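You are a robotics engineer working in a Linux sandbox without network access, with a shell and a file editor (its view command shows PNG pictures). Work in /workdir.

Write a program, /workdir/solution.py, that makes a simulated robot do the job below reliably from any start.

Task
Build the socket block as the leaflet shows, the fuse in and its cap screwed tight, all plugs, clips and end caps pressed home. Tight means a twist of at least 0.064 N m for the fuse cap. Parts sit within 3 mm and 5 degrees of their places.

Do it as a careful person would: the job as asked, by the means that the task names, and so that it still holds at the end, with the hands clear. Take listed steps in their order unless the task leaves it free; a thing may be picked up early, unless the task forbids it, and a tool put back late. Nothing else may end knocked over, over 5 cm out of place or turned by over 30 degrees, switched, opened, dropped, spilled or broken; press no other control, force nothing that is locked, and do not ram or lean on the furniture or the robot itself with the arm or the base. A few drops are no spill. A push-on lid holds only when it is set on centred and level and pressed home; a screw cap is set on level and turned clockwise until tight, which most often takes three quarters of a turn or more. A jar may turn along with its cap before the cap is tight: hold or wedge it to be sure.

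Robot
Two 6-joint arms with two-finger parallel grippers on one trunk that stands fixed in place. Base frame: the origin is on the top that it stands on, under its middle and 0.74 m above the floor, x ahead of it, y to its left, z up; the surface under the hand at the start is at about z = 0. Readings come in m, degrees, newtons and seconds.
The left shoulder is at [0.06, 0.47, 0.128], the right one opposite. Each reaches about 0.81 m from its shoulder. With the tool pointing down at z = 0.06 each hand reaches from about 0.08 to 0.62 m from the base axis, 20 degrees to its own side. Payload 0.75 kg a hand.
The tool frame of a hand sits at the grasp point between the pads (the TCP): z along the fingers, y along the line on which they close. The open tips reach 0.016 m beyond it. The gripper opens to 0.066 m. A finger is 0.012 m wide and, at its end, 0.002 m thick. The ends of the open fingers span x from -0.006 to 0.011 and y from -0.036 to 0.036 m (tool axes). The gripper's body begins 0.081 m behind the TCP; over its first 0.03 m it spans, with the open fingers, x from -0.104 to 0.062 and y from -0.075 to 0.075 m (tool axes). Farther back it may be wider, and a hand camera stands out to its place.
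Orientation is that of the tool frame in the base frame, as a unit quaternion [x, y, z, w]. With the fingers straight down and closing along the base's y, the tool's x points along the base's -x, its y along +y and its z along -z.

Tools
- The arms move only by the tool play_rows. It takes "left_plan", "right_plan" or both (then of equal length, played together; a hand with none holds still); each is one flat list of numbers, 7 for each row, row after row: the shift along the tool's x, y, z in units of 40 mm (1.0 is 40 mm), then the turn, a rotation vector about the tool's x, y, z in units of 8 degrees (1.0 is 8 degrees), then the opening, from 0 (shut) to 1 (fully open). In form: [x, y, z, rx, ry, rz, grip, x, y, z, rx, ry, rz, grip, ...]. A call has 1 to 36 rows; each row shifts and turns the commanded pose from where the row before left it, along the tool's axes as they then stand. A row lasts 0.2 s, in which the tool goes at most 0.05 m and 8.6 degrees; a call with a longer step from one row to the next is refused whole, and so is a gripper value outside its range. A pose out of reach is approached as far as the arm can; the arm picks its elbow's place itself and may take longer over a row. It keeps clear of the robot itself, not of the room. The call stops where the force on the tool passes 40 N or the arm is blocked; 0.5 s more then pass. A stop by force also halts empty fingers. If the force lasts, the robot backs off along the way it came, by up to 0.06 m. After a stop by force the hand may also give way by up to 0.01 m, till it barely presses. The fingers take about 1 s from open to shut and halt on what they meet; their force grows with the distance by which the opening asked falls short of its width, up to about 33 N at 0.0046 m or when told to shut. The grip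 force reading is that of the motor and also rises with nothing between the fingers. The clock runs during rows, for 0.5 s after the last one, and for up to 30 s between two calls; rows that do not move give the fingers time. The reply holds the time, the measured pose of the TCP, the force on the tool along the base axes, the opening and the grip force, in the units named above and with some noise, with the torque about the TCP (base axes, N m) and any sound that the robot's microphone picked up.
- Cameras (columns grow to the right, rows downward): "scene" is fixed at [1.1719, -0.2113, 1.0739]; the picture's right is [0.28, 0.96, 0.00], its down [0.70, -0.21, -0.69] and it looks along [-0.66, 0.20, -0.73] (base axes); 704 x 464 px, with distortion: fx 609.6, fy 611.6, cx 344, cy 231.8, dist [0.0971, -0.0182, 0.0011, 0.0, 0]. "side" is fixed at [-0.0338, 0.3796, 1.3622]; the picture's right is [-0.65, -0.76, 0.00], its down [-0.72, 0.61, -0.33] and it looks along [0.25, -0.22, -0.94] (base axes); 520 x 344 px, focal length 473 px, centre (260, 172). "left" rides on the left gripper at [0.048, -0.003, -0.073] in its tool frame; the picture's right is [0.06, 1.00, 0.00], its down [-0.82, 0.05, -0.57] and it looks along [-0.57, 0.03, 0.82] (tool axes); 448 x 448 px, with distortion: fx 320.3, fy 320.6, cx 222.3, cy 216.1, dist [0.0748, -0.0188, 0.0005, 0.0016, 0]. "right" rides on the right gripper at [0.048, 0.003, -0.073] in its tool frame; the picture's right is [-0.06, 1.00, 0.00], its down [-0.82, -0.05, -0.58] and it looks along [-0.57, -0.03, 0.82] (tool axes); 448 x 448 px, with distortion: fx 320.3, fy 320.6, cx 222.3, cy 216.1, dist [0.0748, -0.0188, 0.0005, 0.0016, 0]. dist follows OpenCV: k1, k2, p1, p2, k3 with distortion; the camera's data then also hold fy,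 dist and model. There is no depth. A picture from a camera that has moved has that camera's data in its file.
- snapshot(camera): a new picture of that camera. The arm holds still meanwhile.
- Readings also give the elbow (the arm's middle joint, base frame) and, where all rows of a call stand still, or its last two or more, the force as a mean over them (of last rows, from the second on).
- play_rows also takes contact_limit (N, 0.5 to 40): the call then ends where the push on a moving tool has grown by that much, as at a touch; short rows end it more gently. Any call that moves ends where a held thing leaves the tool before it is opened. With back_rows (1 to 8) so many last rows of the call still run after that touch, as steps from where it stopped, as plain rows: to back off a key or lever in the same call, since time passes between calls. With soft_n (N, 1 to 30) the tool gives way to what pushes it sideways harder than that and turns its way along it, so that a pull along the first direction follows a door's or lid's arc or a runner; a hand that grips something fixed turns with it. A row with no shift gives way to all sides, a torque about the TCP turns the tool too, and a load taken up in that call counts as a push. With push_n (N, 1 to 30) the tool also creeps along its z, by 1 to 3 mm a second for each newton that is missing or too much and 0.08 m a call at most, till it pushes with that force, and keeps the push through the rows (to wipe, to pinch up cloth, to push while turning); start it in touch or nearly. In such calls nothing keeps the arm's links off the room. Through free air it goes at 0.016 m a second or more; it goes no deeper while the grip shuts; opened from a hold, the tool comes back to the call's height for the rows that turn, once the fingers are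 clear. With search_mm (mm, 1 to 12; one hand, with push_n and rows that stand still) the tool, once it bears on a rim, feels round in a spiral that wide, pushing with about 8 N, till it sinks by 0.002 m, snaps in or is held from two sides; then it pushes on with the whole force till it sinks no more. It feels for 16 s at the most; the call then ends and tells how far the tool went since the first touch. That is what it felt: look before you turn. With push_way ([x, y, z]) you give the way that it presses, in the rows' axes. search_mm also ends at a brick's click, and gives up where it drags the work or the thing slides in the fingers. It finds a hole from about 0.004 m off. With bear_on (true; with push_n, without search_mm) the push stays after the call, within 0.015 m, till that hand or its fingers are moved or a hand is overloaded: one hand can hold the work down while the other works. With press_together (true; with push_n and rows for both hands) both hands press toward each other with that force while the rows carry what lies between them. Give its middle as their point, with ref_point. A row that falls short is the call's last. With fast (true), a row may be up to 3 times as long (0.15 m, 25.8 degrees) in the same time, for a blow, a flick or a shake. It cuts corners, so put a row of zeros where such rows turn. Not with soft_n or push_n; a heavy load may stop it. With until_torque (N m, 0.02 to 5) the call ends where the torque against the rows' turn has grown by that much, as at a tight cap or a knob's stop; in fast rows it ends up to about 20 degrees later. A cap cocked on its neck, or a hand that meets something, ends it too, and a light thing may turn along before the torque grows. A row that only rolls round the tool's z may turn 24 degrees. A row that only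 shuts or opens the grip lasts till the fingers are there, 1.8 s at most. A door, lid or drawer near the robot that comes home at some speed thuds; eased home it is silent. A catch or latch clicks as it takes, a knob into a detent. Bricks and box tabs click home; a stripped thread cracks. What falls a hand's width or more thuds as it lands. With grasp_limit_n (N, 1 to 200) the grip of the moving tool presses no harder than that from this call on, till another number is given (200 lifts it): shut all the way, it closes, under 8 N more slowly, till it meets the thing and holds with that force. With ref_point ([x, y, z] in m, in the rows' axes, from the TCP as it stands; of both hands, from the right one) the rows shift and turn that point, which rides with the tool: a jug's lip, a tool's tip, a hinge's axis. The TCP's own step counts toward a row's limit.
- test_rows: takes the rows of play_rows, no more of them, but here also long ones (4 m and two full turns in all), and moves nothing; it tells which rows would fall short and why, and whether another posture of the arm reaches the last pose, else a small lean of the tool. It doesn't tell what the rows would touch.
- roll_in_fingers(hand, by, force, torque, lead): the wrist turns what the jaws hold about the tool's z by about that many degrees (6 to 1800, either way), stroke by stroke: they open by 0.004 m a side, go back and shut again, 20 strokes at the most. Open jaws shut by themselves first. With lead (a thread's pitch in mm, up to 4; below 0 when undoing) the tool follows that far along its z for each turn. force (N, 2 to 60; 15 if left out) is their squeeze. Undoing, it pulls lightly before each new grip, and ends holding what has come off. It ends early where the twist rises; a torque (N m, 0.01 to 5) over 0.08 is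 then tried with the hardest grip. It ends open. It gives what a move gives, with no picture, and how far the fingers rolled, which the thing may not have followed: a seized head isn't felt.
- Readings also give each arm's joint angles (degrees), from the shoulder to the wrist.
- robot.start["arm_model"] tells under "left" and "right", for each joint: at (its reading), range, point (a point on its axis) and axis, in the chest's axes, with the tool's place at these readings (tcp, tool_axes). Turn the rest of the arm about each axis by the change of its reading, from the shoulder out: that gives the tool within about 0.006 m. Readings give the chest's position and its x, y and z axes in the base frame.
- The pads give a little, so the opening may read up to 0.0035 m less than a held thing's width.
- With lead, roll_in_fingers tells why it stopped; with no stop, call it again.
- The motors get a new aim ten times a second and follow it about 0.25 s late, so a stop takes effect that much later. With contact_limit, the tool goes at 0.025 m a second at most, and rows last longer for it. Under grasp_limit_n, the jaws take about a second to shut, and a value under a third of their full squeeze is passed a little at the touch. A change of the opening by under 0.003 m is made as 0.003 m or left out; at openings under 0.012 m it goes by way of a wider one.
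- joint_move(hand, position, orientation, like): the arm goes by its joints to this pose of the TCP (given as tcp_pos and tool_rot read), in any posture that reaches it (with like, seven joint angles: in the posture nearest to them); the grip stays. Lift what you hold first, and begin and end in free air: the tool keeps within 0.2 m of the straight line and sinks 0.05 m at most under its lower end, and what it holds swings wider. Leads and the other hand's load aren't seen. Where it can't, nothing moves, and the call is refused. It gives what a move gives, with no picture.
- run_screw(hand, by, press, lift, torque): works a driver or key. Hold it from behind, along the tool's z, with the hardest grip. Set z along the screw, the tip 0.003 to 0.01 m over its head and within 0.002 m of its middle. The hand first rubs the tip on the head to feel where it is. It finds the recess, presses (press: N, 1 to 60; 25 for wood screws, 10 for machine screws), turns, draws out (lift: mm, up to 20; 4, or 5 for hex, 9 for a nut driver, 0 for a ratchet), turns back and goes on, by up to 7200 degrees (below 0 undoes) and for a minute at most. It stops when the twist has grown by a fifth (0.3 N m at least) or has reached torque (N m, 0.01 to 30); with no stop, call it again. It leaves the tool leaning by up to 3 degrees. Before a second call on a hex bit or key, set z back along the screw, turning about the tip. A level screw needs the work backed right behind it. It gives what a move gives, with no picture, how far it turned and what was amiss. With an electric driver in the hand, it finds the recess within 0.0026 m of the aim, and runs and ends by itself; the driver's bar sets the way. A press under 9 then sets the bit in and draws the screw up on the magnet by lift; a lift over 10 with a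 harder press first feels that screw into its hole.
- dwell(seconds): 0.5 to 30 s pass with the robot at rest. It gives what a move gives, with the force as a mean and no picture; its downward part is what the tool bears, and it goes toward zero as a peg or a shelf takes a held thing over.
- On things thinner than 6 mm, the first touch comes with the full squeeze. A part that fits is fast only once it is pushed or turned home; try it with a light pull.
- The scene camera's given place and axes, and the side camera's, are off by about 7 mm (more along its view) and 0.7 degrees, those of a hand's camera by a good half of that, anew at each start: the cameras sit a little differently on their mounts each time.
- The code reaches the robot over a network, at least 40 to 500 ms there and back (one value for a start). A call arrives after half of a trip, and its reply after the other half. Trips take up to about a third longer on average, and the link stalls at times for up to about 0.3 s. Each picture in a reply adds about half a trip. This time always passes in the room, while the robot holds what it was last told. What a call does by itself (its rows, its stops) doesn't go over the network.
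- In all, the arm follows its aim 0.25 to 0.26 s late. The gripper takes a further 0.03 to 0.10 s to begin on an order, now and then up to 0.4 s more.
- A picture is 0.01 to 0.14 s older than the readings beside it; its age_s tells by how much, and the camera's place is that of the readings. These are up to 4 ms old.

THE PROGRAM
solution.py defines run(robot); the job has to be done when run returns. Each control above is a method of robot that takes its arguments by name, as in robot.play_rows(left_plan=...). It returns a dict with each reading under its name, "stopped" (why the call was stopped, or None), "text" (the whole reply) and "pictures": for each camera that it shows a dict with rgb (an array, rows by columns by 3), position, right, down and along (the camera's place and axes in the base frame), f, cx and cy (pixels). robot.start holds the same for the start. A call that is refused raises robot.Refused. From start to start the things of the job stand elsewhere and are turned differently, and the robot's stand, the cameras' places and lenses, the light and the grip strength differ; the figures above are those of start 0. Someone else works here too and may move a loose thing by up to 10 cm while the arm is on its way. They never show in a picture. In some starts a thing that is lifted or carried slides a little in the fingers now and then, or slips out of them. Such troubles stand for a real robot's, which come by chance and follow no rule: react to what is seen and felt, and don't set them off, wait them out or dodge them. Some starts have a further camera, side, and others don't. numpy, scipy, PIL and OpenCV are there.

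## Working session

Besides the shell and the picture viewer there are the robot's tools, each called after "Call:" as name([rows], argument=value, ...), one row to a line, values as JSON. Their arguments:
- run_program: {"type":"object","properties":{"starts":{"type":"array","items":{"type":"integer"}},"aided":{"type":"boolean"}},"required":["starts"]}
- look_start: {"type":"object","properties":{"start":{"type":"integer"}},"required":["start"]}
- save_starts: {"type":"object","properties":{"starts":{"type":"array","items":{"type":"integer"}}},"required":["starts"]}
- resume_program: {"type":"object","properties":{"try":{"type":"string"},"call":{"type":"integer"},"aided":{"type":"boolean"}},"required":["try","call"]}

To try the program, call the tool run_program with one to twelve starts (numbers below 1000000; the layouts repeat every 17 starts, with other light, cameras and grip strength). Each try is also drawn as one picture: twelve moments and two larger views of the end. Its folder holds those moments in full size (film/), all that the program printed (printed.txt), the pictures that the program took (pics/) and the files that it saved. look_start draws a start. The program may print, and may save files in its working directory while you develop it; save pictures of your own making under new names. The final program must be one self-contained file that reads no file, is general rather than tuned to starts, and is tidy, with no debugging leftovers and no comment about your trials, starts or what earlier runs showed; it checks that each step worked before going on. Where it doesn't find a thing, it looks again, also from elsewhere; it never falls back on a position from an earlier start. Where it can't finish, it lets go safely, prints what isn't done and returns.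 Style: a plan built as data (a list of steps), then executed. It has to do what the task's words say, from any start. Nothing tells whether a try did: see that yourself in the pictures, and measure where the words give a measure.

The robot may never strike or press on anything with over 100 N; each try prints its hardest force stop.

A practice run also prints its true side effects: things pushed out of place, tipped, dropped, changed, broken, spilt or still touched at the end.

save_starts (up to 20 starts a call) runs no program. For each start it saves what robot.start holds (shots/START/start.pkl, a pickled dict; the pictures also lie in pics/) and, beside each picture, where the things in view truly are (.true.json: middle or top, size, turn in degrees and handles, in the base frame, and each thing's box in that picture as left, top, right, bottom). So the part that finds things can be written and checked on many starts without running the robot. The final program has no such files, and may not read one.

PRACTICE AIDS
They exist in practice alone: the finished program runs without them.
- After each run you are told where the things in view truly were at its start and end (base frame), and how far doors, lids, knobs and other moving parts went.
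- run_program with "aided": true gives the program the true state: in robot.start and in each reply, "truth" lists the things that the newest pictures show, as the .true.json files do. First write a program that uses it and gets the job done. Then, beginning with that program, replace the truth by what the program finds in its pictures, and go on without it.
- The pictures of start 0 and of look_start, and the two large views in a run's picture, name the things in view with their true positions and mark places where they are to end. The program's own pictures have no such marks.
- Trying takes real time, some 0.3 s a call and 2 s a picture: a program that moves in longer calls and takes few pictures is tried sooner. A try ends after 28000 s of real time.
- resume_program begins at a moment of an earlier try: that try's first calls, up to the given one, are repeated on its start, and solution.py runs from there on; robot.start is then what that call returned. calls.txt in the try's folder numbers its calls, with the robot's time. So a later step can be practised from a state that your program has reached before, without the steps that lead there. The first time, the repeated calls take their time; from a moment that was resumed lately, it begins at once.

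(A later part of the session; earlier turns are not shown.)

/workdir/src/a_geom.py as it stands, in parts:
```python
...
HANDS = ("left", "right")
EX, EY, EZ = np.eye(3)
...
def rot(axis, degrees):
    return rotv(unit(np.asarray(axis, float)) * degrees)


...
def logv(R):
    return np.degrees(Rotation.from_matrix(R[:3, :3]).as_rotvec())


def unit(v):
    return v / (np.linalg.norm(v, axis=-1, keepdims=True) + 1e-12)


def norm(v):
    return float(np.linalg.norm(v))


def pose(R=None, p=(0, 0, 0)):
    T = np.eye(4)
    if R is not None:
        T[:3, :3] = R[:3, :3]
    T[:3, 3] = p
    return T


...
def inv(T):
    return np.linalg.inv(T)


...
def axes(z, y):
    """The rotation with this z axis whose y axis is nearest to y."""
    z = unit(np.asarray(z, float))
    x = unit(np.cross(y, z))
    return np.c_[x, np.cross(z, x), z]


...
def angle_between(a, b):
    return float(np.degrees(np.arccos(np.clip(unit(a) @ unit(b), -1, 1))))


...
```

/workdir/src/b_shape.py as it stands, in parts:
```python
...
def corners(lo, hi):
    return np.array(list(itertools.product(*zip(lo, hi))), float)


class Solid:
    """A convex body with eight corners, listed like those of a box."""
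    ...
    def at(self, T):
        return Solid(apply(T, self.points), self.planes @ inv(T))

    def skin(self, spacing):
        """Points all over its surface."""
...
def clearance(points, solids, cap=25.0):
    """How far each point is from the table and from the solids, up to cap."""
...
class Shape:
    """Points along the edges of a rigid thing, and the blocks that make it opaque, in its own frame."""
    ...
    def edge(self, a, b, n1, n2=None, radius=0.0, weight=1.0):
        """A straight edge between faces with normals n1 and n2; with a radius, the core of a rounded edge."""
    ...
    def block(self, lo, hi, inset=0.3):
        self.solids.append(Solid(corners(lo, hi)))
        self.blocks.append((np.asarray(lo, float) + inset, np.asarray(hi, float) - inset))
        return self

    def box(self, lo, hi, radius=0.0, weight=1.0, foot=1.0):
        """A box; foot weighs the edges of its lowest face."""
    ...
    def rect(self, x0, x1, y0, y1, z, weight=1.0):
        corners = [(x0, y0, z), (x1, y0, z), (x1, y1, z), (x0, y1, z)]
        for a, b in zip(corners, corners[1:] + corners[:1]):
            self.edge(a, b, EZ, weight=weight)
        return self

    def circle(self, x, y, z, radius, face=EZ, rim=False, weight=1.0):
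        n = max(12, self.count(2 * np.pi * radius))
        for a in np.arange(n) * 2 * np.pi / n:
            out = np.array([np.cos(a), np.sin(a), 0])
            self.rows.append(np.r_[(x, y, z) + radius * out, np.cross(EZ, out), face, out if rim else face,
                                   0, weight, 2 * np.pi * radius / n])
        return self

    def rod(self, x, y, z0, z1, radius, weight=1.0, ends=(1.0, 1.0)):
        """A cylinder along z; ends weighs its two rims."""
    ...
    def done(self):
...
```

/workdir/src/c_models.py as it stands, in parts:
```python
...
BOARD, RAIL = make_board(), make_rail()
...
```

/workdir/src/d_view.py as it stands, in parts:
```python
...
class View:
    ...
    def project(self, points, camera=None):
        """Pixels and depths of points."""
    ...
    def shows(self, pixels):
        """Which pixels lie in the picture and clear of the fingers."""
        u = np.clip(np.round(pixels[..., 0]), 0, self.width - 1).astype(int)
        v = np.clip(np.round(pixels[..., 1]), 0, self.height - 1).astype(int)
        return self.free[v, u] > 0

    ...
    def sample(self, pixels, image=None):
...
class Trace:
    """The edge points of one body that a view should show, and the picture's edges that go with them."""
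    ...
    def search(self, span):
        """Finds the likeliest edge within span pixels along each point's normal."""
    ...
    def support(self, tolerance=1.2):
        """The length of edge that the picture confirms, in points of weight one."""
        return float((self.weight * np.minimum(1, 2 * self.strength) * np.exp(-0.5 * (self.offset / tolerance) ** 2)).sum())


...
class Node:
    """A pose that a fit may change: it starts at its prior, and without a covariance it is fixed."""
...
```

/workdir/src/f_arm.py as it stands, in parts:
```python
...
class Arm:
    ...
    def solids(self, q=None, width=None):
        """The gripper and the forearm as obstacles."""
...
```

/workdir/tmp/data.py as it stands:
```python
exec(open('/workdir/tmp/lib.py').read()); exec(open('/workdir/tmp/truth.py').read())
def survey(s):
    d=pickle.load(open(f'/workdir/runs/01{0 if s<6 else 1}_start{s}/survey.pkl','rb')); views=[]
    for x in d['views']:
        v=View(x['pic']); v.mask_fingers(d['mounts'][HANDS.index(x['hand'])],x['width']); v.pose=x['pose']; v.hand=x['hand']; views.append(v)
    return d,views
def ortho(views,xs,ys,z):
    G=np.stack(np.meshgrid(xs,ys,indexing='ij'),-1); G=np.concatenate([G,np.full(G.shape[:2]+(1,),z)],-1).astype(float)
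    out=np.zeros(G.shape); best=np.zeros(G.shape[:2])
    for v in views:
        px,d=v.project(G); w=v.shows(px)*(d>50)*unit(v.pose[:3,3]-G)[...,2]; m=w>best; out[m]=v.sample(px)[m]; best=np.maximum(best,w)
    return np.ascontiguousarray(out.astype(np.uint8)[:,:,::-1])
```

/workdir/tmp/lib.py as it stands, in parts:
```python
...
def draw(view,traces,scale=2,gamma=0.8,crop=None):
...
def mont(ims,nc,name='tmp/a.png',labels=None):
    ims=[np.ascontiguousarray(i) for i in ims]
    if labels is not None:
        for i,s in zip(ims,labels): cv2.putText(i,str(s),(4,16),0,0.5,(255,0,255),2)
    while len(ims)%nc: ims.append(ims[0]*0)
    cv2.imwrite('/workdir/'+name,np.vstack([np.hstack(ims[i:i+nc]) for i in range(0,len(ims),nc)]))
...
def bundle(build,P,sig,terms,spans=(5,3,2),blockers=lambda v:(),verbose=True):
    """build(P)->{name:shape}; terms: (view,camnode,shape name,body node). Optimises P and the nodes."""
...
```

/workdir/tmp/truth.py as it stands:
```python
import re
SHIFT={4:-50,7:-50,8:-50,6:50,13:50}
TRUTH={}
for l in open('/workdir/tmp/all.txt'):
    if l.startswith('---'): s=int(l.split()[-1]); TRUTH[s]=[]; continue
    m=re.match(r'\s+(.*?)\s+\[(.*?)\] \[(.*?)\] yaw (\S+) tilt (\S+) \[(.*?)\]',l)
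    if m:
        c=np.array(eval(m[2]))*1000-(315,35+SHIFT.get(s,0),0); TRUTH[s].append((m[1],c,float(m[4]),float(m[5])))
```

View /workdir/tmp/a.png

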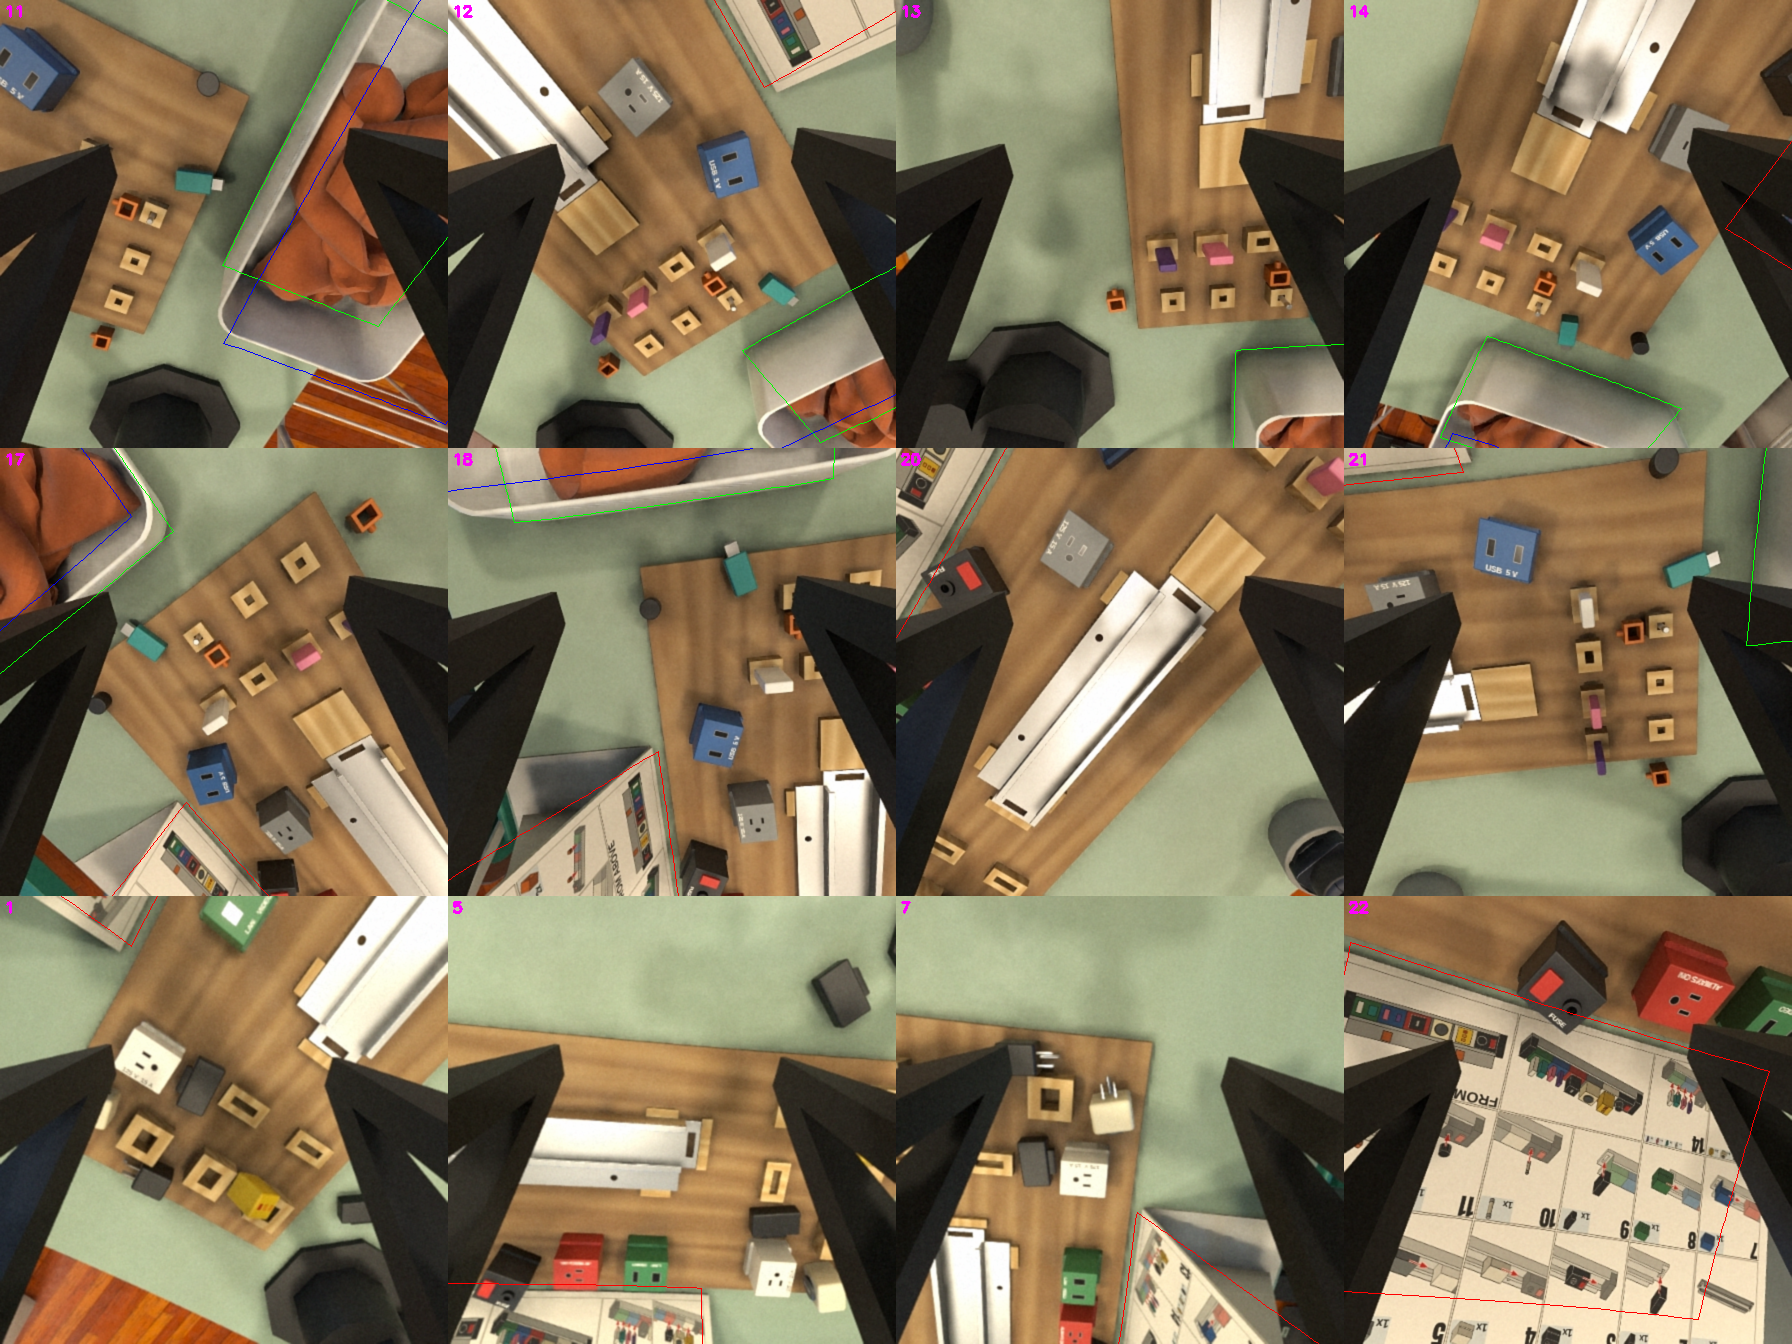

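```bash
cd /workdir; python3 - <<'E'
exec(open('tmp/data.py').read())
def sup(views,S,span=4,tol=2): return sum(Trace(v,v.pose,S,np.eye(4)).search(span).support(tol) for v in views)
def leaf(P):
    g=type('o',(),P); a=np.radians(g.a); u=np.array([np.cos(a),0,np.sin(a)]); n=np.array([-np.sin(a),0,np.cos(a)]); S=Shape(4)
    c=[np.array([g.x,g.y0,g.z]),np.array([g.x,g.y1,g.z])]
    S.edge(c[0],c[1],n).edge(c[0],c[0]+200*u,n).edge(c[1],c[1]+200*u,n); return {'l':S.done()}
def bask(P):
    g=type('o',(),P); S=Shape(4)
    S.edge((60,g.y,g.z),(300,g.y,g.z),EZ).edge((g.x0,-520,g.z),(g.x0,-620,g.z),EZ).edge((g.x1,-520,g.z),(g.x1,-620,g.z),EZ).edge((60,g.fy,0),(300,g.fy,0),EY); return {'l':S.done()}
for s in (0,4,6,9):
    d,views=survey(s)
    if s==0:
        best=max(((sup(views,leaf(dict(x=x,z=0,a=a,y0=-y,y1=y))['l']),x,a,y) for x in (222,228) for a in range(45,76,4) for y in (200,205,210,215))); print(best)
        PL=dict(x=best[1],z=0,a=best[2],y0=-best[3],y1=best[3])
        best=max(((sup(views[11:],bask(dict(y=y,z=z,x0=15,x1=345,fy=-476))['l']),y,z) for y in range(-485,-460,4) for z in range(70,130,6))); print(best)
        PB=dict(y=best[1],z=best[2],x0=15,x1=345,fy=-476)
    bundle(leaf,PL,{'*':5},[(v,Node(v.pose),'l',Node(np.eye(4))) for v in views],(8,5,3),verbose=True)
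    P,tr=bundle(bask,PB,{'*':10},[(v,Node(v.pose),'l',Node(np.eye(4))) for v in views[11:]],(12,8,5,3),verbose=True)
    if s==0: mont([draw(views[k],[Trace(views[k],views[k].pose,S,np.eye(4)).search(3) for S in (bask(P)['l'],leaf(PL)['l'])],1) for k in (11,14,18)],3)
    # arm base and pole in base frame
print(inv(d['base'])[:3,3])
E
```

```text
(569.3725002497524, 228, 65, 210)
(361.10941885877173, -469, 100)
span 8 share 0.634
span 5 share 0.864
span 3 share 0.87
x=225.83 z=5.26 a=62.91 y0=-209.86 y1=210.31
span 12 share 0.572
span 8 share 0.801
span 5 share 0.824
span 3 share 0.836
y=-468.65 z=100.14 x0=8.89(±0.3) x1=345.00(±10.0) fy=-473.77
span 8 share 0.644
span 5 share 0.859
span 3 share 0.885
x=225.51 z=5.61 a=62.64 y0=-210.01 y1=209.84
span 12 share 0.624
span 8 share 0.702
span 5 share 0.738
span 3 share 0.775
y=-468.73 z=100.10 x0=8.73 x1=345.00(±10.0) fy=-476.75
span 8 share 0.622
span 5 share 0.812
span 3 share 0.83
x=225.55 z=5.35 a=62.40 y0=-209.96 y1=210.00
span 12 share 0.64
span 8 share 0.79
span 5 share 0.793
span 3 share 0.8
y=-468.72 z=99.97 x0=8.67 x1=345.00(±10.0) fy=-475.05
span 8 share 0.683
span 5 share 0.847
span 3 share 0.891
x=225.82 z=5.16 a=63.20 y0=-209.92 y1=210.14
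span 12 share 0.547
span 8 share 0.816
span 5 share 0.865
span 3 share 0.869
y=-468.75 z=100.06 x0=8.71(±0.3) x1=345.00(±10.0) fy=-473.46
[306.94  54.77   0.  ]
```

View /workdir/tmp/a.png

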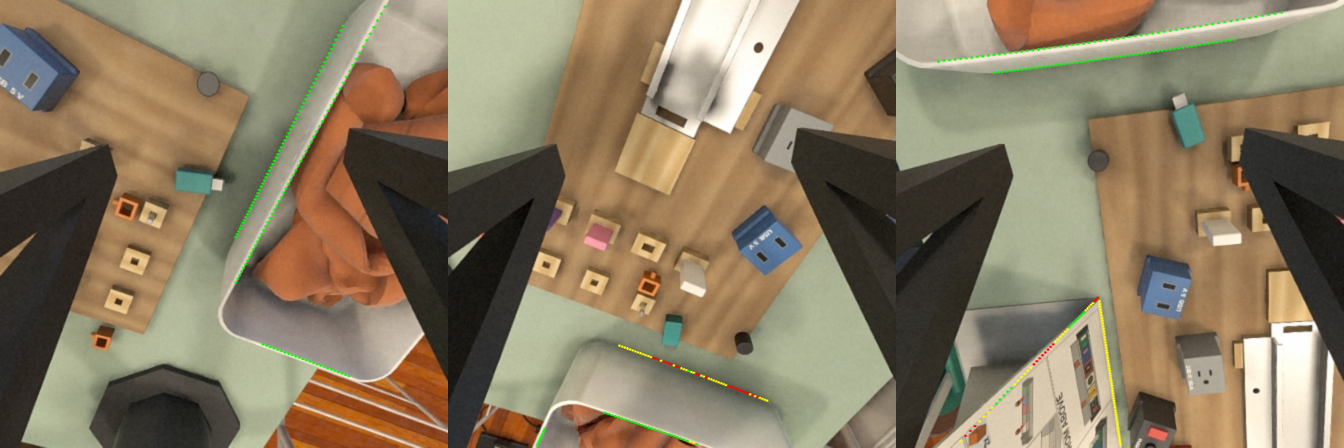

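```bash
cd /workdir
python3 - <<'E'
exec(open('tmp/data.py').read())
import matplotlib; matplotlib.use('Agg')
E
python3 - <<'E'
exec(open('tmp/data.py').read())
S={}; 
G=np.array([(x,y,10) for x in range(-100,200,12) for y in range(-410,410,12)],float); G=G[clearance(G+(0,0,0.01),BOARD.solids[1:]+RAIL.solids,10)>8]
Tb=np.array([(x,y,0) for x in (-150,-135) for y in range(-280,280,12)]+[(x,440,0) for x in range(-50,200,12)]+[(x,-440,0) for x in range(-50,200,12)],float)
Hd=np.array([(x+dx,355+dy,33) for x in (-60,25,110) for dx in (-16,16) for dy in (-16,16)]+[(x,y,18) for x in (-20,0,20) for y in (-180,-200,-220)],float)
Rl=np.array([(x,y,18) for x in (0,45) for y in range(-140,140,14)],float)
woods=[]
for s in range(17):
    d,views=survey(s); w=[]
    for v in views[:22]:
        def col(P):
            px,dd=v.project(P); m=v.shows(px)&(dd<450)&(dd>50); return v.sample(px[m]) if m.any() else np.zeros((0,3))
        W=col(G); ref=np.median(W,0); w.append(ref)
        for n,c in (('wood',W[::10]),('table',col(Tb)[::2]),('holder',col(Hd)),('rail',col(Rl))): S.setdefault(n,[]).append(c/ref)
        for n,c,y,t in TRUTH[s]:
            if n in('fuse','cord clip'): continue
            r=4 if n in('fuse cap','memory stick','card reader') else 8
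            S.setdefault(n,[]).append(col(c+np.array([(r,0,4),(-r,0,4),(0,r*.5,4),(0,-r*.5,4)]))/ref)
    w=np.array(w); print(s,np.median(w[:11],0),w[:11,1].min().round(),w[:11,1].max().round(),np.median(w[11:],0))
im=np.full((700,1500,3),255,np.uint8)
for i,(n,v) in enumerate(S.items()):
    v=np.concatenate(v)*(150,106,64)/ (150,106,64); 
    c=np.clip(v*(150,106,64),0,255); l=np.log(v*(140,106,76)+8); print(n,len(v),np.percentile(c,[10,50,90],axis=0).round().tolist())
    for cc,ll in zip(c,l):
        k=tuple(int(x) for x in cc[::-1]); k=(200,0,200) if n in('rail',) else k
        cv2.circle(im,(int(330+220*(ll[0]-ll[1])),int(380-220*(ll[2]-ll[1]))),1,k,-1)
        if abs(ll[0]-ll[1])<0.5 and abs(ll[2]-ll[1])<0.6: cv2.circle(im,(int(1150+500*(ll[0]-ll[2])),int(690-230*(ll.mean()-2.8))),1,k if n not in('white outlet module',) else (255,128,0),-1)
cv2.imwrite('tmp/a.png',im)
E
```

```text
0 [165.33 124.95  79.11] 115.0 138.0 [147.66 107.88  68.35]
1 [153.27 118.12  78.63] 99.0 140.0 [172.42 130.8   86.48]
2 [130.06 100.05  65.73] 93.0 114.0 [137.07  98.21  62.61]
3 [148.29 108.49  69.08] 98.0 120.0 [150.42 110.08  69.99]
4 [132.71 100.36  62.1 ] 87.0 116.0 [149.45 116.17  75.09]
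5 [137.48 106.35  70.5 ] 92.0 123.0 [137.35 106.23  67.39]
6 [146.48 109.1   67.97] 100.0 123.0 [150.71 113.69  74.75]
7 [141.01 103.52  68.34] 95.0 120.0 [150.61 108.56  70.52]
8 [170.24 125.4   81.33] 113.0 134.0 [172.06 130.36  84.28]
9 [144.25 104.64  66.47] 97.0 117.0 [173.77 115.5   70.57]
10 [144.57 105.78  66.88] 101.0 114.0 [140.24 105.03  66.23]
11 [163.8  119.75  79.07] 108.0 129.0 [137.4   98.54  67.47]
12 [164.74 124.96  81.6 ] 108.0 135.0 [166.14 122.94  78.64]
13 [153.94 112.2   70.79] 91.0 124.0 [142.04 104.68  67.39]
14 [145.94 127.75  89.89] 118.0 139.0 [142.69 108.39  68.97]
15 [192.28 139.24  89.36] 130.0 163.0 [137.93 104.16  71.12]
16 [144.91 112.23  72.22] 92.0 121.0 [169.99 128.2   79.77]
wood 14903 [[94.0, 71.0, 46.0], [150.0, 106.0, 64.0], [177.0, 129.0, 79.0]]
table 7100 [[114.0, 113.0, 84.0], [162.0, 160.0, 120.0], [181.0, 179.0, 136.0]]
holder 2783 [[172.0, 127.0, 72.0], [210.0, 159.0, 94.0], [232.0, 180.0, 110.0]]
rail 5070 [[169.0, 153.0, 131.0], [227.0, 210.0, 185.0], [255.0, 249.0, 229.0]]
charger module 571 [[60.0, 77.0, 81.0], [83.0, 103.0, 126.0], [113.0, 123.0, 142.0]]
data module 482 [[58.0, 76.0, 45.0], [98.0, 134.0, 81.0], [140.0, 159.0, 107.0]]
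end cap 1043 [[48.0, 43.0, 36.0], [69.0, 61.0, 52.0], [99.0, 87.0, 71.0]]
fuse cap 451 [[53.0, 49.0, 42.0], [64.0, 57.0, 50.0], [98.0, 85.0, 70.0]]
grey outlet module 563 [[123.0, 110.0, 92.0], [150.0, 135.0, 114.0], [170.0, 153.0, 128.0]]
memory stick 398 [[55.0, 32.0, 46.0], [76.0, 47.0, 64.0], [93.0, 62.0, 90.0]]
outlet tester 436 [[142.0, 100.0, 18.0], [219.0, 166.0, 42.0], [251.0, 194.0, 69.0]]
phone charger 458 [[45.0, 39.0, 30.0], [67.0, 59.0, 50.0], [92.0, 80.0, 66.0]]
plug timer 484 [[134.0, 109.0, 76.0], [225.0, 198.0, 147.0], [255.0, 229.0, 171.0]]
red outlet module 309 [[133.0, 48.0, 32.0], [197.0, 74.0, 55.0], [232.0, 160.0, 131.0]]
switch module 413 [[54.0, 41.0, 33.0], [72.0, 61.0, 51.0], [182.0, 82.0, 67.0]]
white outlet module 523 [[174.0, 157.0, 124.0], [232.0, 208.0, 175.0], [255.0, 231.0, 193.0]]
card reader 57 [[120.0, 58.0, 52.0], [162.0, 77.0, 73.0], [215.0, 114.0, 115.0]]Traceback (most recent call last):
  File "<stdin>", line 2, in <module>
ModuleNotFoundError: No module named 'matplotlib'
```

View /workdir/tmp/a.png

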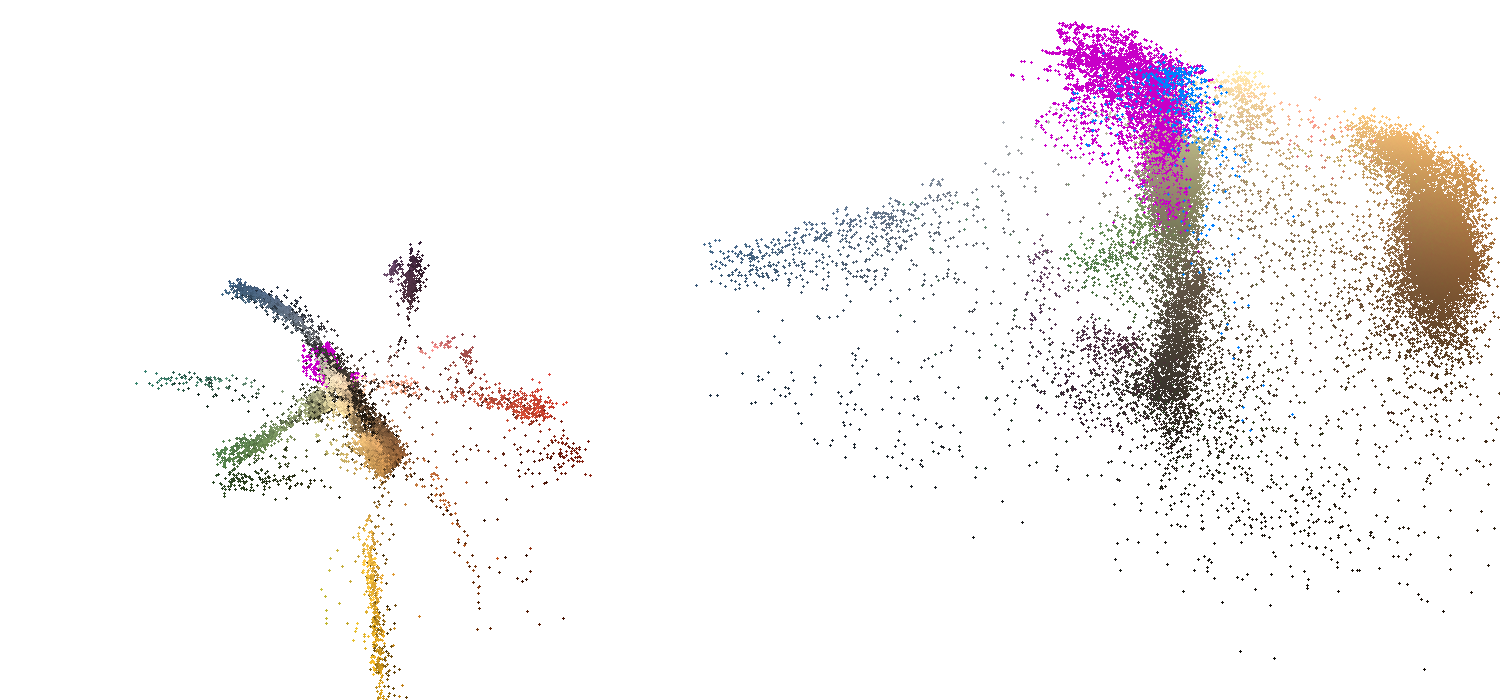

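```bash
cd /workdir; cat >> src/c_models.py <<'E'


def make_surroundings():
    """The leaflet on its stand and the basket, in the board's frame."""
    leaflet = [(x, y, z) for xs in ((220, 366), (420, 420)) for y in (-212, 212) for x, z in zip(xs, (0, 280))]
    basket = [(x, y, z) for x in (8, 400) for ys in ((-760, -760), (-473, -468)) for y, z in zip(ys, (0, 102))]
    return [Solid(leaflet), Solid(basket)]


def make_robot_feet():
    """The arms' plates and columns and the camera pole, in the base frame."""
    solids = [Solid(corners((-45, -55, 0), (80, 55, 45))), Solid(corners((-25, -30, 0), (55, 30, 700)))]
    for y in (-470, 470):
        for half, top in ((103, 22), (58, 175)):
            rim = [(60 + 1.082 * half * np.cos(a), y + 1.082 * half * np.sin(a)) for a in np.radians(np.arange(22.5, 360, 45))]
            solids.append(Solid([(*p, z) for p in rim for z in (0, top)]))
    return solids


CUBE_TURNS = [R for R in (np.eye(3)[list(order)] * signs for order in itertools.permutations(range(3))
                          for signs in itertools.product((1, -1), repeat=3)) if np.linalg.det(R) > 0]
HALF_TURN = rot(EZ, 180)


class Kind:
    """A sort of part. Its frame lies in the middle of its body, with z up as it stands in the finished block.

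    half: half sizes of the body. same: turns that change nothing. tip: the length of what goes into its seat.
    """

    def __init__(self, colour, half, shape, same=(), tip=0.0, is_round=False):
        self.colour, self.half, self.shape, self.tip, self.is_round = colour, np.array(half, float), shape.done(), tip, is_round
        self.same = [np.eye(3), *same]
        self.skin = np.concatenate([solid.skin(5) for solid in self.shape.solids])
        self.lookalikes = []
        for R in CUBE_TURNS:
            if np.abs(np.abs(R) @ self.half - self.half).max() < 5 and not any(self.agree(R, S) for S in self.lookalikes):
                self.lookalikes.append(R)

    def agree(self, A, B, tolerance=40):
        """Whether two orientations are the same to this part."""
        if self.is_round:
            return any(angle_between(A[:3, :3] @ S[:, 2], B[:3, 2]) < tolerance for S in self.same)
        return any(norm(logv(A[:3, :3] @ S @ B[:3, :3].T)) < tolerance for S in self.same)


def module(colour, dress):
    shape = Shape().box((-24.7, -20.8, -10), (24.7, 20.8, 20), foot=0).box((-24.5, -24.8, -20), (24.5, 24.8, -10), foot=0.5)
    return Kind(colour, (24.7, 20.8, 20), dress(shape))


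def outlet_top(shape):
    return shape.rect(-7.9, -0.4, -7.6, -5, 20).rect(-7.9, -0.4, 5, 7.6, 20).circle(7.85, 0, 20, 2.9)


def switch_top(shape):
    return shape.box((-20.8, -10.9, 20), (-8.1, 10.9, 23.6)).rod(10.2, 0, 20, 25.2, 6.6).circle(10.2, 0, 25.2, 3.35)


def charger_top(shape):
    return shape.rect(-14.8, -9.2, -6.8, 6.8, 20).rect(9.2, 14.8, -6.8, 6.8, 20)


def data_top(shape):
    return shape.rect(-16.3, -7.7, -6.5, 6.5, 20).rect(9.6, 14.2, -8, 8, 20)


def body(half, radius, spacing=2.0):
    return Shape(spacing).box(np.negative(half), half, radius)


def plug(colour, half, radius, dial=0.0):
    shape, foot = body(half, radius), -half[2]
    for x in (-6.35, 6.35):
        shape.box((x - 0.75, 0.8, foot - 15.8), (x + 0.75, 6.9, foot), weight=0.5)
    shape.rod(0, -7.6, foot - 19.5, foot, 2.2, 0.7, (1, 0))
    if dial:
        shape.rod(0, 0, half[2], half[2] + 3.7, dial)
    return Kind(colour, half, shape, tip=19.5)


def tongued(colour, half, radius, tongue):
    """A body with a box under it that goes into a slot."""
    x, y, length = tongue
    shape = body(half, radius).box((-x, -y, -half[2] - length), (x, y, -half[2]))
    return Kind(colour, half, shape, [HALF_TURN], length)


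def clip():
    shape = body((9, 11, 9.7), 0, 1.5).rod(0, 0, -17.2, -9.7, 2.9, 1, (1, 0))
    for x in (-9, 9):
        hole = [(x, -7.4, -6.1), (x, 7.4, -6.1), (x, 7.4, 6.1), (x, -7.4, 6.1)]
        for a, b in zip(hole, hole[1:] + hole[:1]):
            shape.edge(a, b, np.sign(x) * EX)
    return Kind("orange", (9, 11, 9.7), shape, [HALF_TURN], 7.5)


KINDS = {
    "switch module": module("black", switch_top),
    "white outlet": module("white", outlet_top),
    "grey outlet": module("grey", outlet_top),
    "red outlet": module("red", outlet_top),
    "charger module": module("blue", charger_top),
    "data module": module("green", data_top),
    "end cap": tongued("black", (9, 28.8, 15.9), 2.6, (3.5, 14.9, 6.9)),
    "outlet tester": plug("yellow", (17.9, 16.1, 21), 3.4),
    "plug timer": plug("cream", (21.1, 19.8, 17.1), 4.7, 13.7),
    "phone charger": plug("black", (15.9, 14.8, 18.8), 2.9),
    "white stick": tongued("white", (13, 5.5, 22.7), 2.2, (7, 1.8, 9)),
    "purple stick": tongued("purple", (9, 4.5, 20), 2.2, (6, 2.2, 9)),
    "pink stick": tongued("pink", (12, 5, 17), 2.2, (6, 2.2, 9)),
    "teal stick": tongued("teal", (10, 7, 16.7), 2.2, (5.8, 3.8, 10.8)),
    "clip": clip(),
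    "fuse cap": Kind("black", (10.45, 10.45, 9.2), Shape(1.5).rod(0, 0, -9.2, 9.2, 10.45), is_round=True),
    "fuse": Kind("metal", (3, 3, 16), Shape(1.5).rod(0, 0, -16, 16, 3), [rot(EX, 180)], is_round=True),
}
E
cat > src/g_find.py <<'E'


# ---------------------------------------------------------------- finding parts

# Colours as (log red/green, log blue/green, log brightness) in a picture that is balanced on the board's wood,
# then their spread towards grey, across that, and in brightness.
COLOURS = {
    "table": (-0.22, -0.06, 5.1, 0.05, 0.04, 0.3),
    "board": (0.23, -0.31, 4.8, 0.06, 0.04, 0.28),
    "pine": (0.17, -0.35, 5.0, 0.08, 0.04, 0.4),
    "metal": (0.0, 0.02, 5.2, 0.05, 0.05, 0.4),
    "black": (0.02, 0.0, 4.2, 0.06, 0.05, 0.35),
    "grey": (0.0, 0.0, 4.9, 0.05, 0.04, 0.3),
    "white": (0.01, -0.02, 5.35, 0.05, 0.04, 0.25),
    "cream": (0.03, -0.14, 5.25, 0.05, 0.04, 0.3),
    "red": (0.9, -0.05, 4.7, 0.25, 0.08, 0.4),
    "blue": (-0.4, 0.4, 4.7, 0.2, 0.06, 0.4),
    "green": (-0.5, -0.3, 4.6, 0.18, 0.07, 0.4),
    "yellow": (0.17, -1.0, 4.9, 0.3, 0.06, 0.4),
    "orange": (0.6, -0.7, 4.8, 0.2, 0.08, 0.4),
    "purple": (0.35, 0.45, 4.3, 0.12, 0.07, 0.4),
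    "pink": (0.55, 0.15, 4.8, 0.12, 0.07, 0.4),
    "teal": (-0.7, 0.0, 4.7, 0.25, 0.06, 0.4),
}
GROUNDS = ("table", "board", "pine", "metal")
CLUTTER = len(GROUNDS)
BINS = np.array([(-1.5, 0.03, 100), (-1.8, 0.03, 90), (2.8, 0.14, 21)])


def tints(rgb):
    rgb = rgb + 8
    return np.log(np.stack([rgb[..., 0] / rgb[..., 1], rgb[..., 2] / rgb[..., 1], rgb.mean(-1)], -1))


@functools.lru_cache(maxsize=None)
def density(colour):
    """How likely each bin is for a colour."""
    grid = np.stack(np.meshgrid(*(lo + step * (np.arange(n) + 0.5) for lo, step, n in BINS), indexing="ij"), -1).reshape(-1, 3)
    mean, sigmas = np.array(COLOURS[colour][:3]), np.array(COLOURS[colour][3:])
    u, v = unit(mean[:2]) if norm(mean[:2]) > 0.1 else unit(np.array([1.0, -1.0]))
    d2 = (((grid - mean) @ np.array([[u, -v, 0], [v, u, 0], [0, 0, 1]]) / sigmas) ** 2).sum(1)
    return ((1 + d2 / 8) ** -5.5 / sigmas.prod()).astype(np.float32)


@functools.lru_cache(maxsize=None)
def evidence_table(colour):
    """From -1 to 1 for each ground and bin: how much a pixel speaks for a part of this colour."""
    own = density(colour)
    others = np.max([density(c) for c in COLOURS if c != colour and c not in GROUNDS], axis=0)
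    rows = []
    for k, ground in enumerate(GROUNDS):
        behind = 3 * density(ground) + 0.5 * density("pine") * (k == 1) + 0.3 * density("board") * (k == 2)
        rest = 0.3 * others + 0.3
        rows.append((own - behind - 0.4 * rest) / (own + behind + rest))
    return np.array(rows + [np.minimum(rows[0], 0.2) * 0.5])


def silhouette(view, solid, mask, value):
    """Paints a solid's outline into the mask."""
    points = solid.points
    if norm(solid.hi - solid.lo) > 120:
        points = np.concatenate([np.linspace(a, b, 12) for a, b in itertools.combinations(points, 2)])
    pixels, depth = view.project(points)
    pixels = pixels[depth > 12]
    if len(pixels) > 2:
        cv2.fillConvexPoly(mask, cv2.convexHull(np.round(np.clip(pixels, -2000, 2000) * 4).astype(np.int32)), value, cv2.LINE_8, 2)


def paint(view, rail, clutter, white):
    """Notes for each pixel what lies behind it on the bare bench, and its balanced colour; returns the balance."""
    ground = np.zeros((view.height, view.width), np.uint8)
    for kind, solids in ((1, BOARD.solids[:1]), (2, BOARD.solids[1:]), (3, [s.at(rail) for s in RAIL.solids]), (CLUTTER, clutter)):
        for solid in solids:
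            silhouette(view, solid, ground, kind)
    sample = view.image[::4, ::4][((ground == 1) & (view.free > 0))[::4, ::4]]
    if len(sample):
        ratios = np.log((sample[:, :2] + 8) / (sample[:, 1:] + 8))
        sample = sample[((ratios > 0.03) & (ratios < 0.7)).all(1)]
    if len(sample) > 60:
        wood = np.median(sample, axis=0)
        share = 1.0 if white is None else len(sample) / (len(sample) + 1500)
        white = wood if white is None else wood ** share * white ** (1 - share)
    if white is not None:
        index = np.clip((tints(view.image * np.float32((150, 118, 84) / white)) - BINS[:, 0]) / BINS[:, 1], 0, BINS[:, 2] - 1).astype(int)
        view.bins = np.ravel_multi_index(tuple(np.moveaxis(index, -1, 0)), tuple(BINS[:, 2].astype(int))).astype(np.int32)
    view.ground = ground
    return white


class Evidence:
    """What a view says of one colour, leaving out what known bodies explain."""

    def __init__(self, view, colour, known=()):
        self.view = view
        self.open = view.free.copy()
        for shape, T in known:
            for solid in shape.solids:
                silhouette(view, solid.at(T), self.open, 0)
        raw = evidence_table(colour)[view.ground, view.bins]
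        self.map = np.where(self.open > 0, raw, 0).astype(np.float32)
        self.outline = copy.copy(view)
        self.outline.image = cv2.GaussianBlur(np.repeat(100 * (1 + raw[:, :, None]), 3, 2).astype(np.float32), (0, 0), 1.0)

    def seen(self, point, radius):
        """The share of a ball round the point that the picture shows."""
        ring = point + radius * np.array([(0, 0, 0), (1, 0, 0), (-1, 0, 0), (0, 1, 0), (0, -1, 0)]) @ self.view.pose[:3, :3].T
        pixels, depth = self.view.project(ring)
        return float((self.view.shows(pixels) & (depth > 30)).mean())

    def cover(self, shape, T):
        """The sum of evidence within the body's outline, and the outline's area, in square millimetres."""
        mask = np.zeros(self.map.shape, np.uint8)
        for solid in shape.solids:
            silhouette(self.view, solid.at(T), mask, 1)
        scale = (self.view.project(T[:3, 3])[1] / self.view.f[0]) ** 2
        return scale * float(self.map[mask > 0].sum()), scale * float((mask & self.open).sum())


SEARCH = np.stack(np.meshgrid(np.arange(-260, 330, 4.0), np.arange(-560, 580, 4.0), (8, 18, 30, 46, 75), indexing="ij"), -1)


def likely_spots(kind, evidences, count):
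    """Places where several pictures agree on the part's colour, the strongest first."""
    total, weight = np.zeros(SEARCH.shape[:3], np.float32), np.zeros(SEARCH.shape[:3], np.float32)
    radius = 0.5 * np.sort(kind.half)[:2].mean()
    for e in evidences:
        if "search" not in e.view.cache:
            pixels, depth = e.view.project(SEARCH)
            index = np.flatnonzero(e.view.shows(pixels) & (depth > 50) & (depth < 480))
            e.view.cache["search"] = index, pixels.reshape(-1, 2)[index].astype(np.float32), float(np.median(np.r_[depth.ravel()[index], 300]))
        index, pixels, depth = e.view.cache["search"]
        if len(index):
            blurred = cv2.GaussianBlur(np.dstack([e.map, e.open.astype(np.float32)]), (0, 0), radius * e.view.f[0] / depth)
            values = e.view.sample(pixels, blurred)
            total.ravel()[index] += values[:, 0]
            weight.ravel()[index] += values[:, 1]
    merit = total / (weight + 1.0)
    flat, spots = merit.max(2), []
    for _ in range(count):
        i, j = np.unravel_index(flat.argmax(), flat.shape)
        if flat[i, j] < -0.05 + 0.15 * bool(spots):
            break
        spots.append(SEARCH[i, j, merit[i, j].argmax()])
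        cv2.circle(flat, (int(j), int(i)), int((kind.half.max() + 8) / 4), -1, -1)
    return spots


def clearest(evidences, point, radius, count):
    """The pictures that show a place best, from differing sides."""
    rated = [(e.seen(point, radius) ** 2 / norm(e.view.pose[:3, 3] - point), e, unit(e.view.pose[:3, 3] - point)) for e in evidences]
    rated, chosen = [r for r in rated if r[0] > 0.3 / 600], []
    while rated and len(chosen) < count:
        best = max(rated, key=lambda r: r[0] * min([1] + [0.3 + 2 * norm(r[2] - c[2]) for c in chosen]))
        chosen.append(best)
        rated = [r for r in rated if r is not best]
    return [c[1] for c in chosen]


@functools.lru_cache(maxsize=None)
def box_attitudes():
    """Orientations of a box that differ in outline, and which of them lie flat on a face."""
    ups = [(EX, True), (EY, True), (EZ, True)]
    for k in np.arange(40) + 0.5:
        z, a = k / 40, np.pi * (k * 0.618 % 1)
        ups.append((np.array([np.sqrt(1 - z * z) * np.cos(a), np.sqrt(1 - z * z) * np.sin(a), z]), False))
    for (a, b), tilt in itertools.product(itertools.permutations(np.eye(3), 2), (14, 30)):
        ups.append((np.cos(np.radians(tilt)) * a + np.sin(np.radians(tilt)) * b, False))
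    found = [(rot(EZ, yaw) @ axes(up, (0.3, 0.5, 0.8)).T, flat) for up, flat in ups for yaw in (range(0, 180, 10) if flat else range(0, 360, 20))]
    return np.array([f[0] for f in found]), np.array([f[1] for f in found])


def rough_poses(kind, evidences, spot, count):
    """Poses of the part's body near a spot whose outlines best cover its colour in the pictures."""
    turns, flat = box_attitudes()
    pitch = max(1.2, norm(kind.half) / 11)
    inner, outer = int(norm(kind.half) / pitch) + 1, 9
    cells = pitch * np.array(list(itertools.product(range(-inner, inner + 1), repeat=2)), np.float32)
    offsets = pitch * np.array(list(itertools.product(range(-5, 6), range(-5, 6), range(-5, 6))))
    total = np.zeros((len(turns), len(offsets)), np.float32)
    for e in evidences:
        frame = axes(spot - e.view.pose[:3, 3], EY)
        line = pitch * np.arange(-inner - outer, inner + outer + 1)
        plane = spot + line[:, None, None] * frame[:, 0] + line[None, :, None] * frame[:, 1]
        pixels, depth = e.view.project(plane)
        patch = e.view.sample(pixels, cv2.GaussianBlur(e.map, (0, 0), 0.4 * pitch * e.view.f[0] / depth.mean()))
        windows = np.lib.stride_tricks.sliding_window_view(patch, (2 * inner + 1,) * 2).reshape(-1, len(cells))
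        edges = (frame.T @ turns)[:, :2] * kind.half
        normals = np.stack([-edges[:, 1], edges[:, 0]], -1)
        widths = np.abs(normals @ edges).sum(2) + 1e-6
        inside = (np.abs((normals / widths[:, :, None]).astype(np.float32) @ cells.T) <= 1).all(1)
        i, j = np.clip(np.round(offsets @ frame[:, :2] / pitch).astype(int) + outer, 0, 2 * outer).T
        total += (inside.astype(np.float32) @ windows.T)[:, i * (2 * outer + 1) + j]
    lowest = spot[2] + offsets[:, 2] - (np.abs(turns[:, 2]) @ kind.half)[:, None]
    total = np.where(lowest > -pitch, total * np.where(flat, 1.04, 1.0)[:, None], -np.inf)
    merits, poses = total.max(1), []
    for k in np.argsort(-merits)[:150]:
        boxy = turns[k] * kind.half ** 2 @ turns[k].T
        if all(norm(boxy - other) > 0.12 * norm(kind.half) ** 2 * np.ptp(kind.half) / kind.half.max() and True for other, _ in poses) or not poses:
            poses.append((boxy, pose(turns[k], spot + offsets[total[k].argmax()])))
        if len(poses) == count:
            break
    return [T for _, T in poses]
E
cat > tmp/t2.py <<'E'
exec(open('/workdir/tmp/data.py').read())
def prep(s):
    d,views=survey(s); views=views[:22]; clutter=make_surroundings()+[x.at(d['base']) for x in make_robot_feet()]; w={h:None for h in HANDS}
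    for v in views: w[v.hand]=paint(v,np.eye(4),clutter,w[v.hand])
    return views
if __name__=='__main__':
    t=time.time(); views=prep(int(sys.argv[1])); print(time.time()-t)
    ims=[]
    for k in (4,7,15,17):
        v=views[k]; pal=np.array([(0,90,0),(30,60,100),(80,160,200),(200,200,200),(100,0,100)],np.uint8)
        ims.append(draw(v,[],1,1)); 
        names=[c for c in COLOURS if c not in GROUNDS[:3]]; E=np.array([evidence_table(c)[v.ground,v.bins] for c in names])
        col=np.array([(255,255,0),(0,0,0),(128,128,128),(255,255,255),(170,230,255),(0,0,255),(255,0,0),(0,255,0),(0,255,255),(0,128,255),(200,0,128),(200,150,255),(160,160,0)],np.uint8)
        ims.append(np.where((E.max(0)>0.1)[...,None]&(v.free>0)[...,None],col[E.argmax(0)],pal[v.ground]//2+20))
    mont(ims,4)
E
python3 tmp/t2.py 0
```

```text
0.6341724395751953
```

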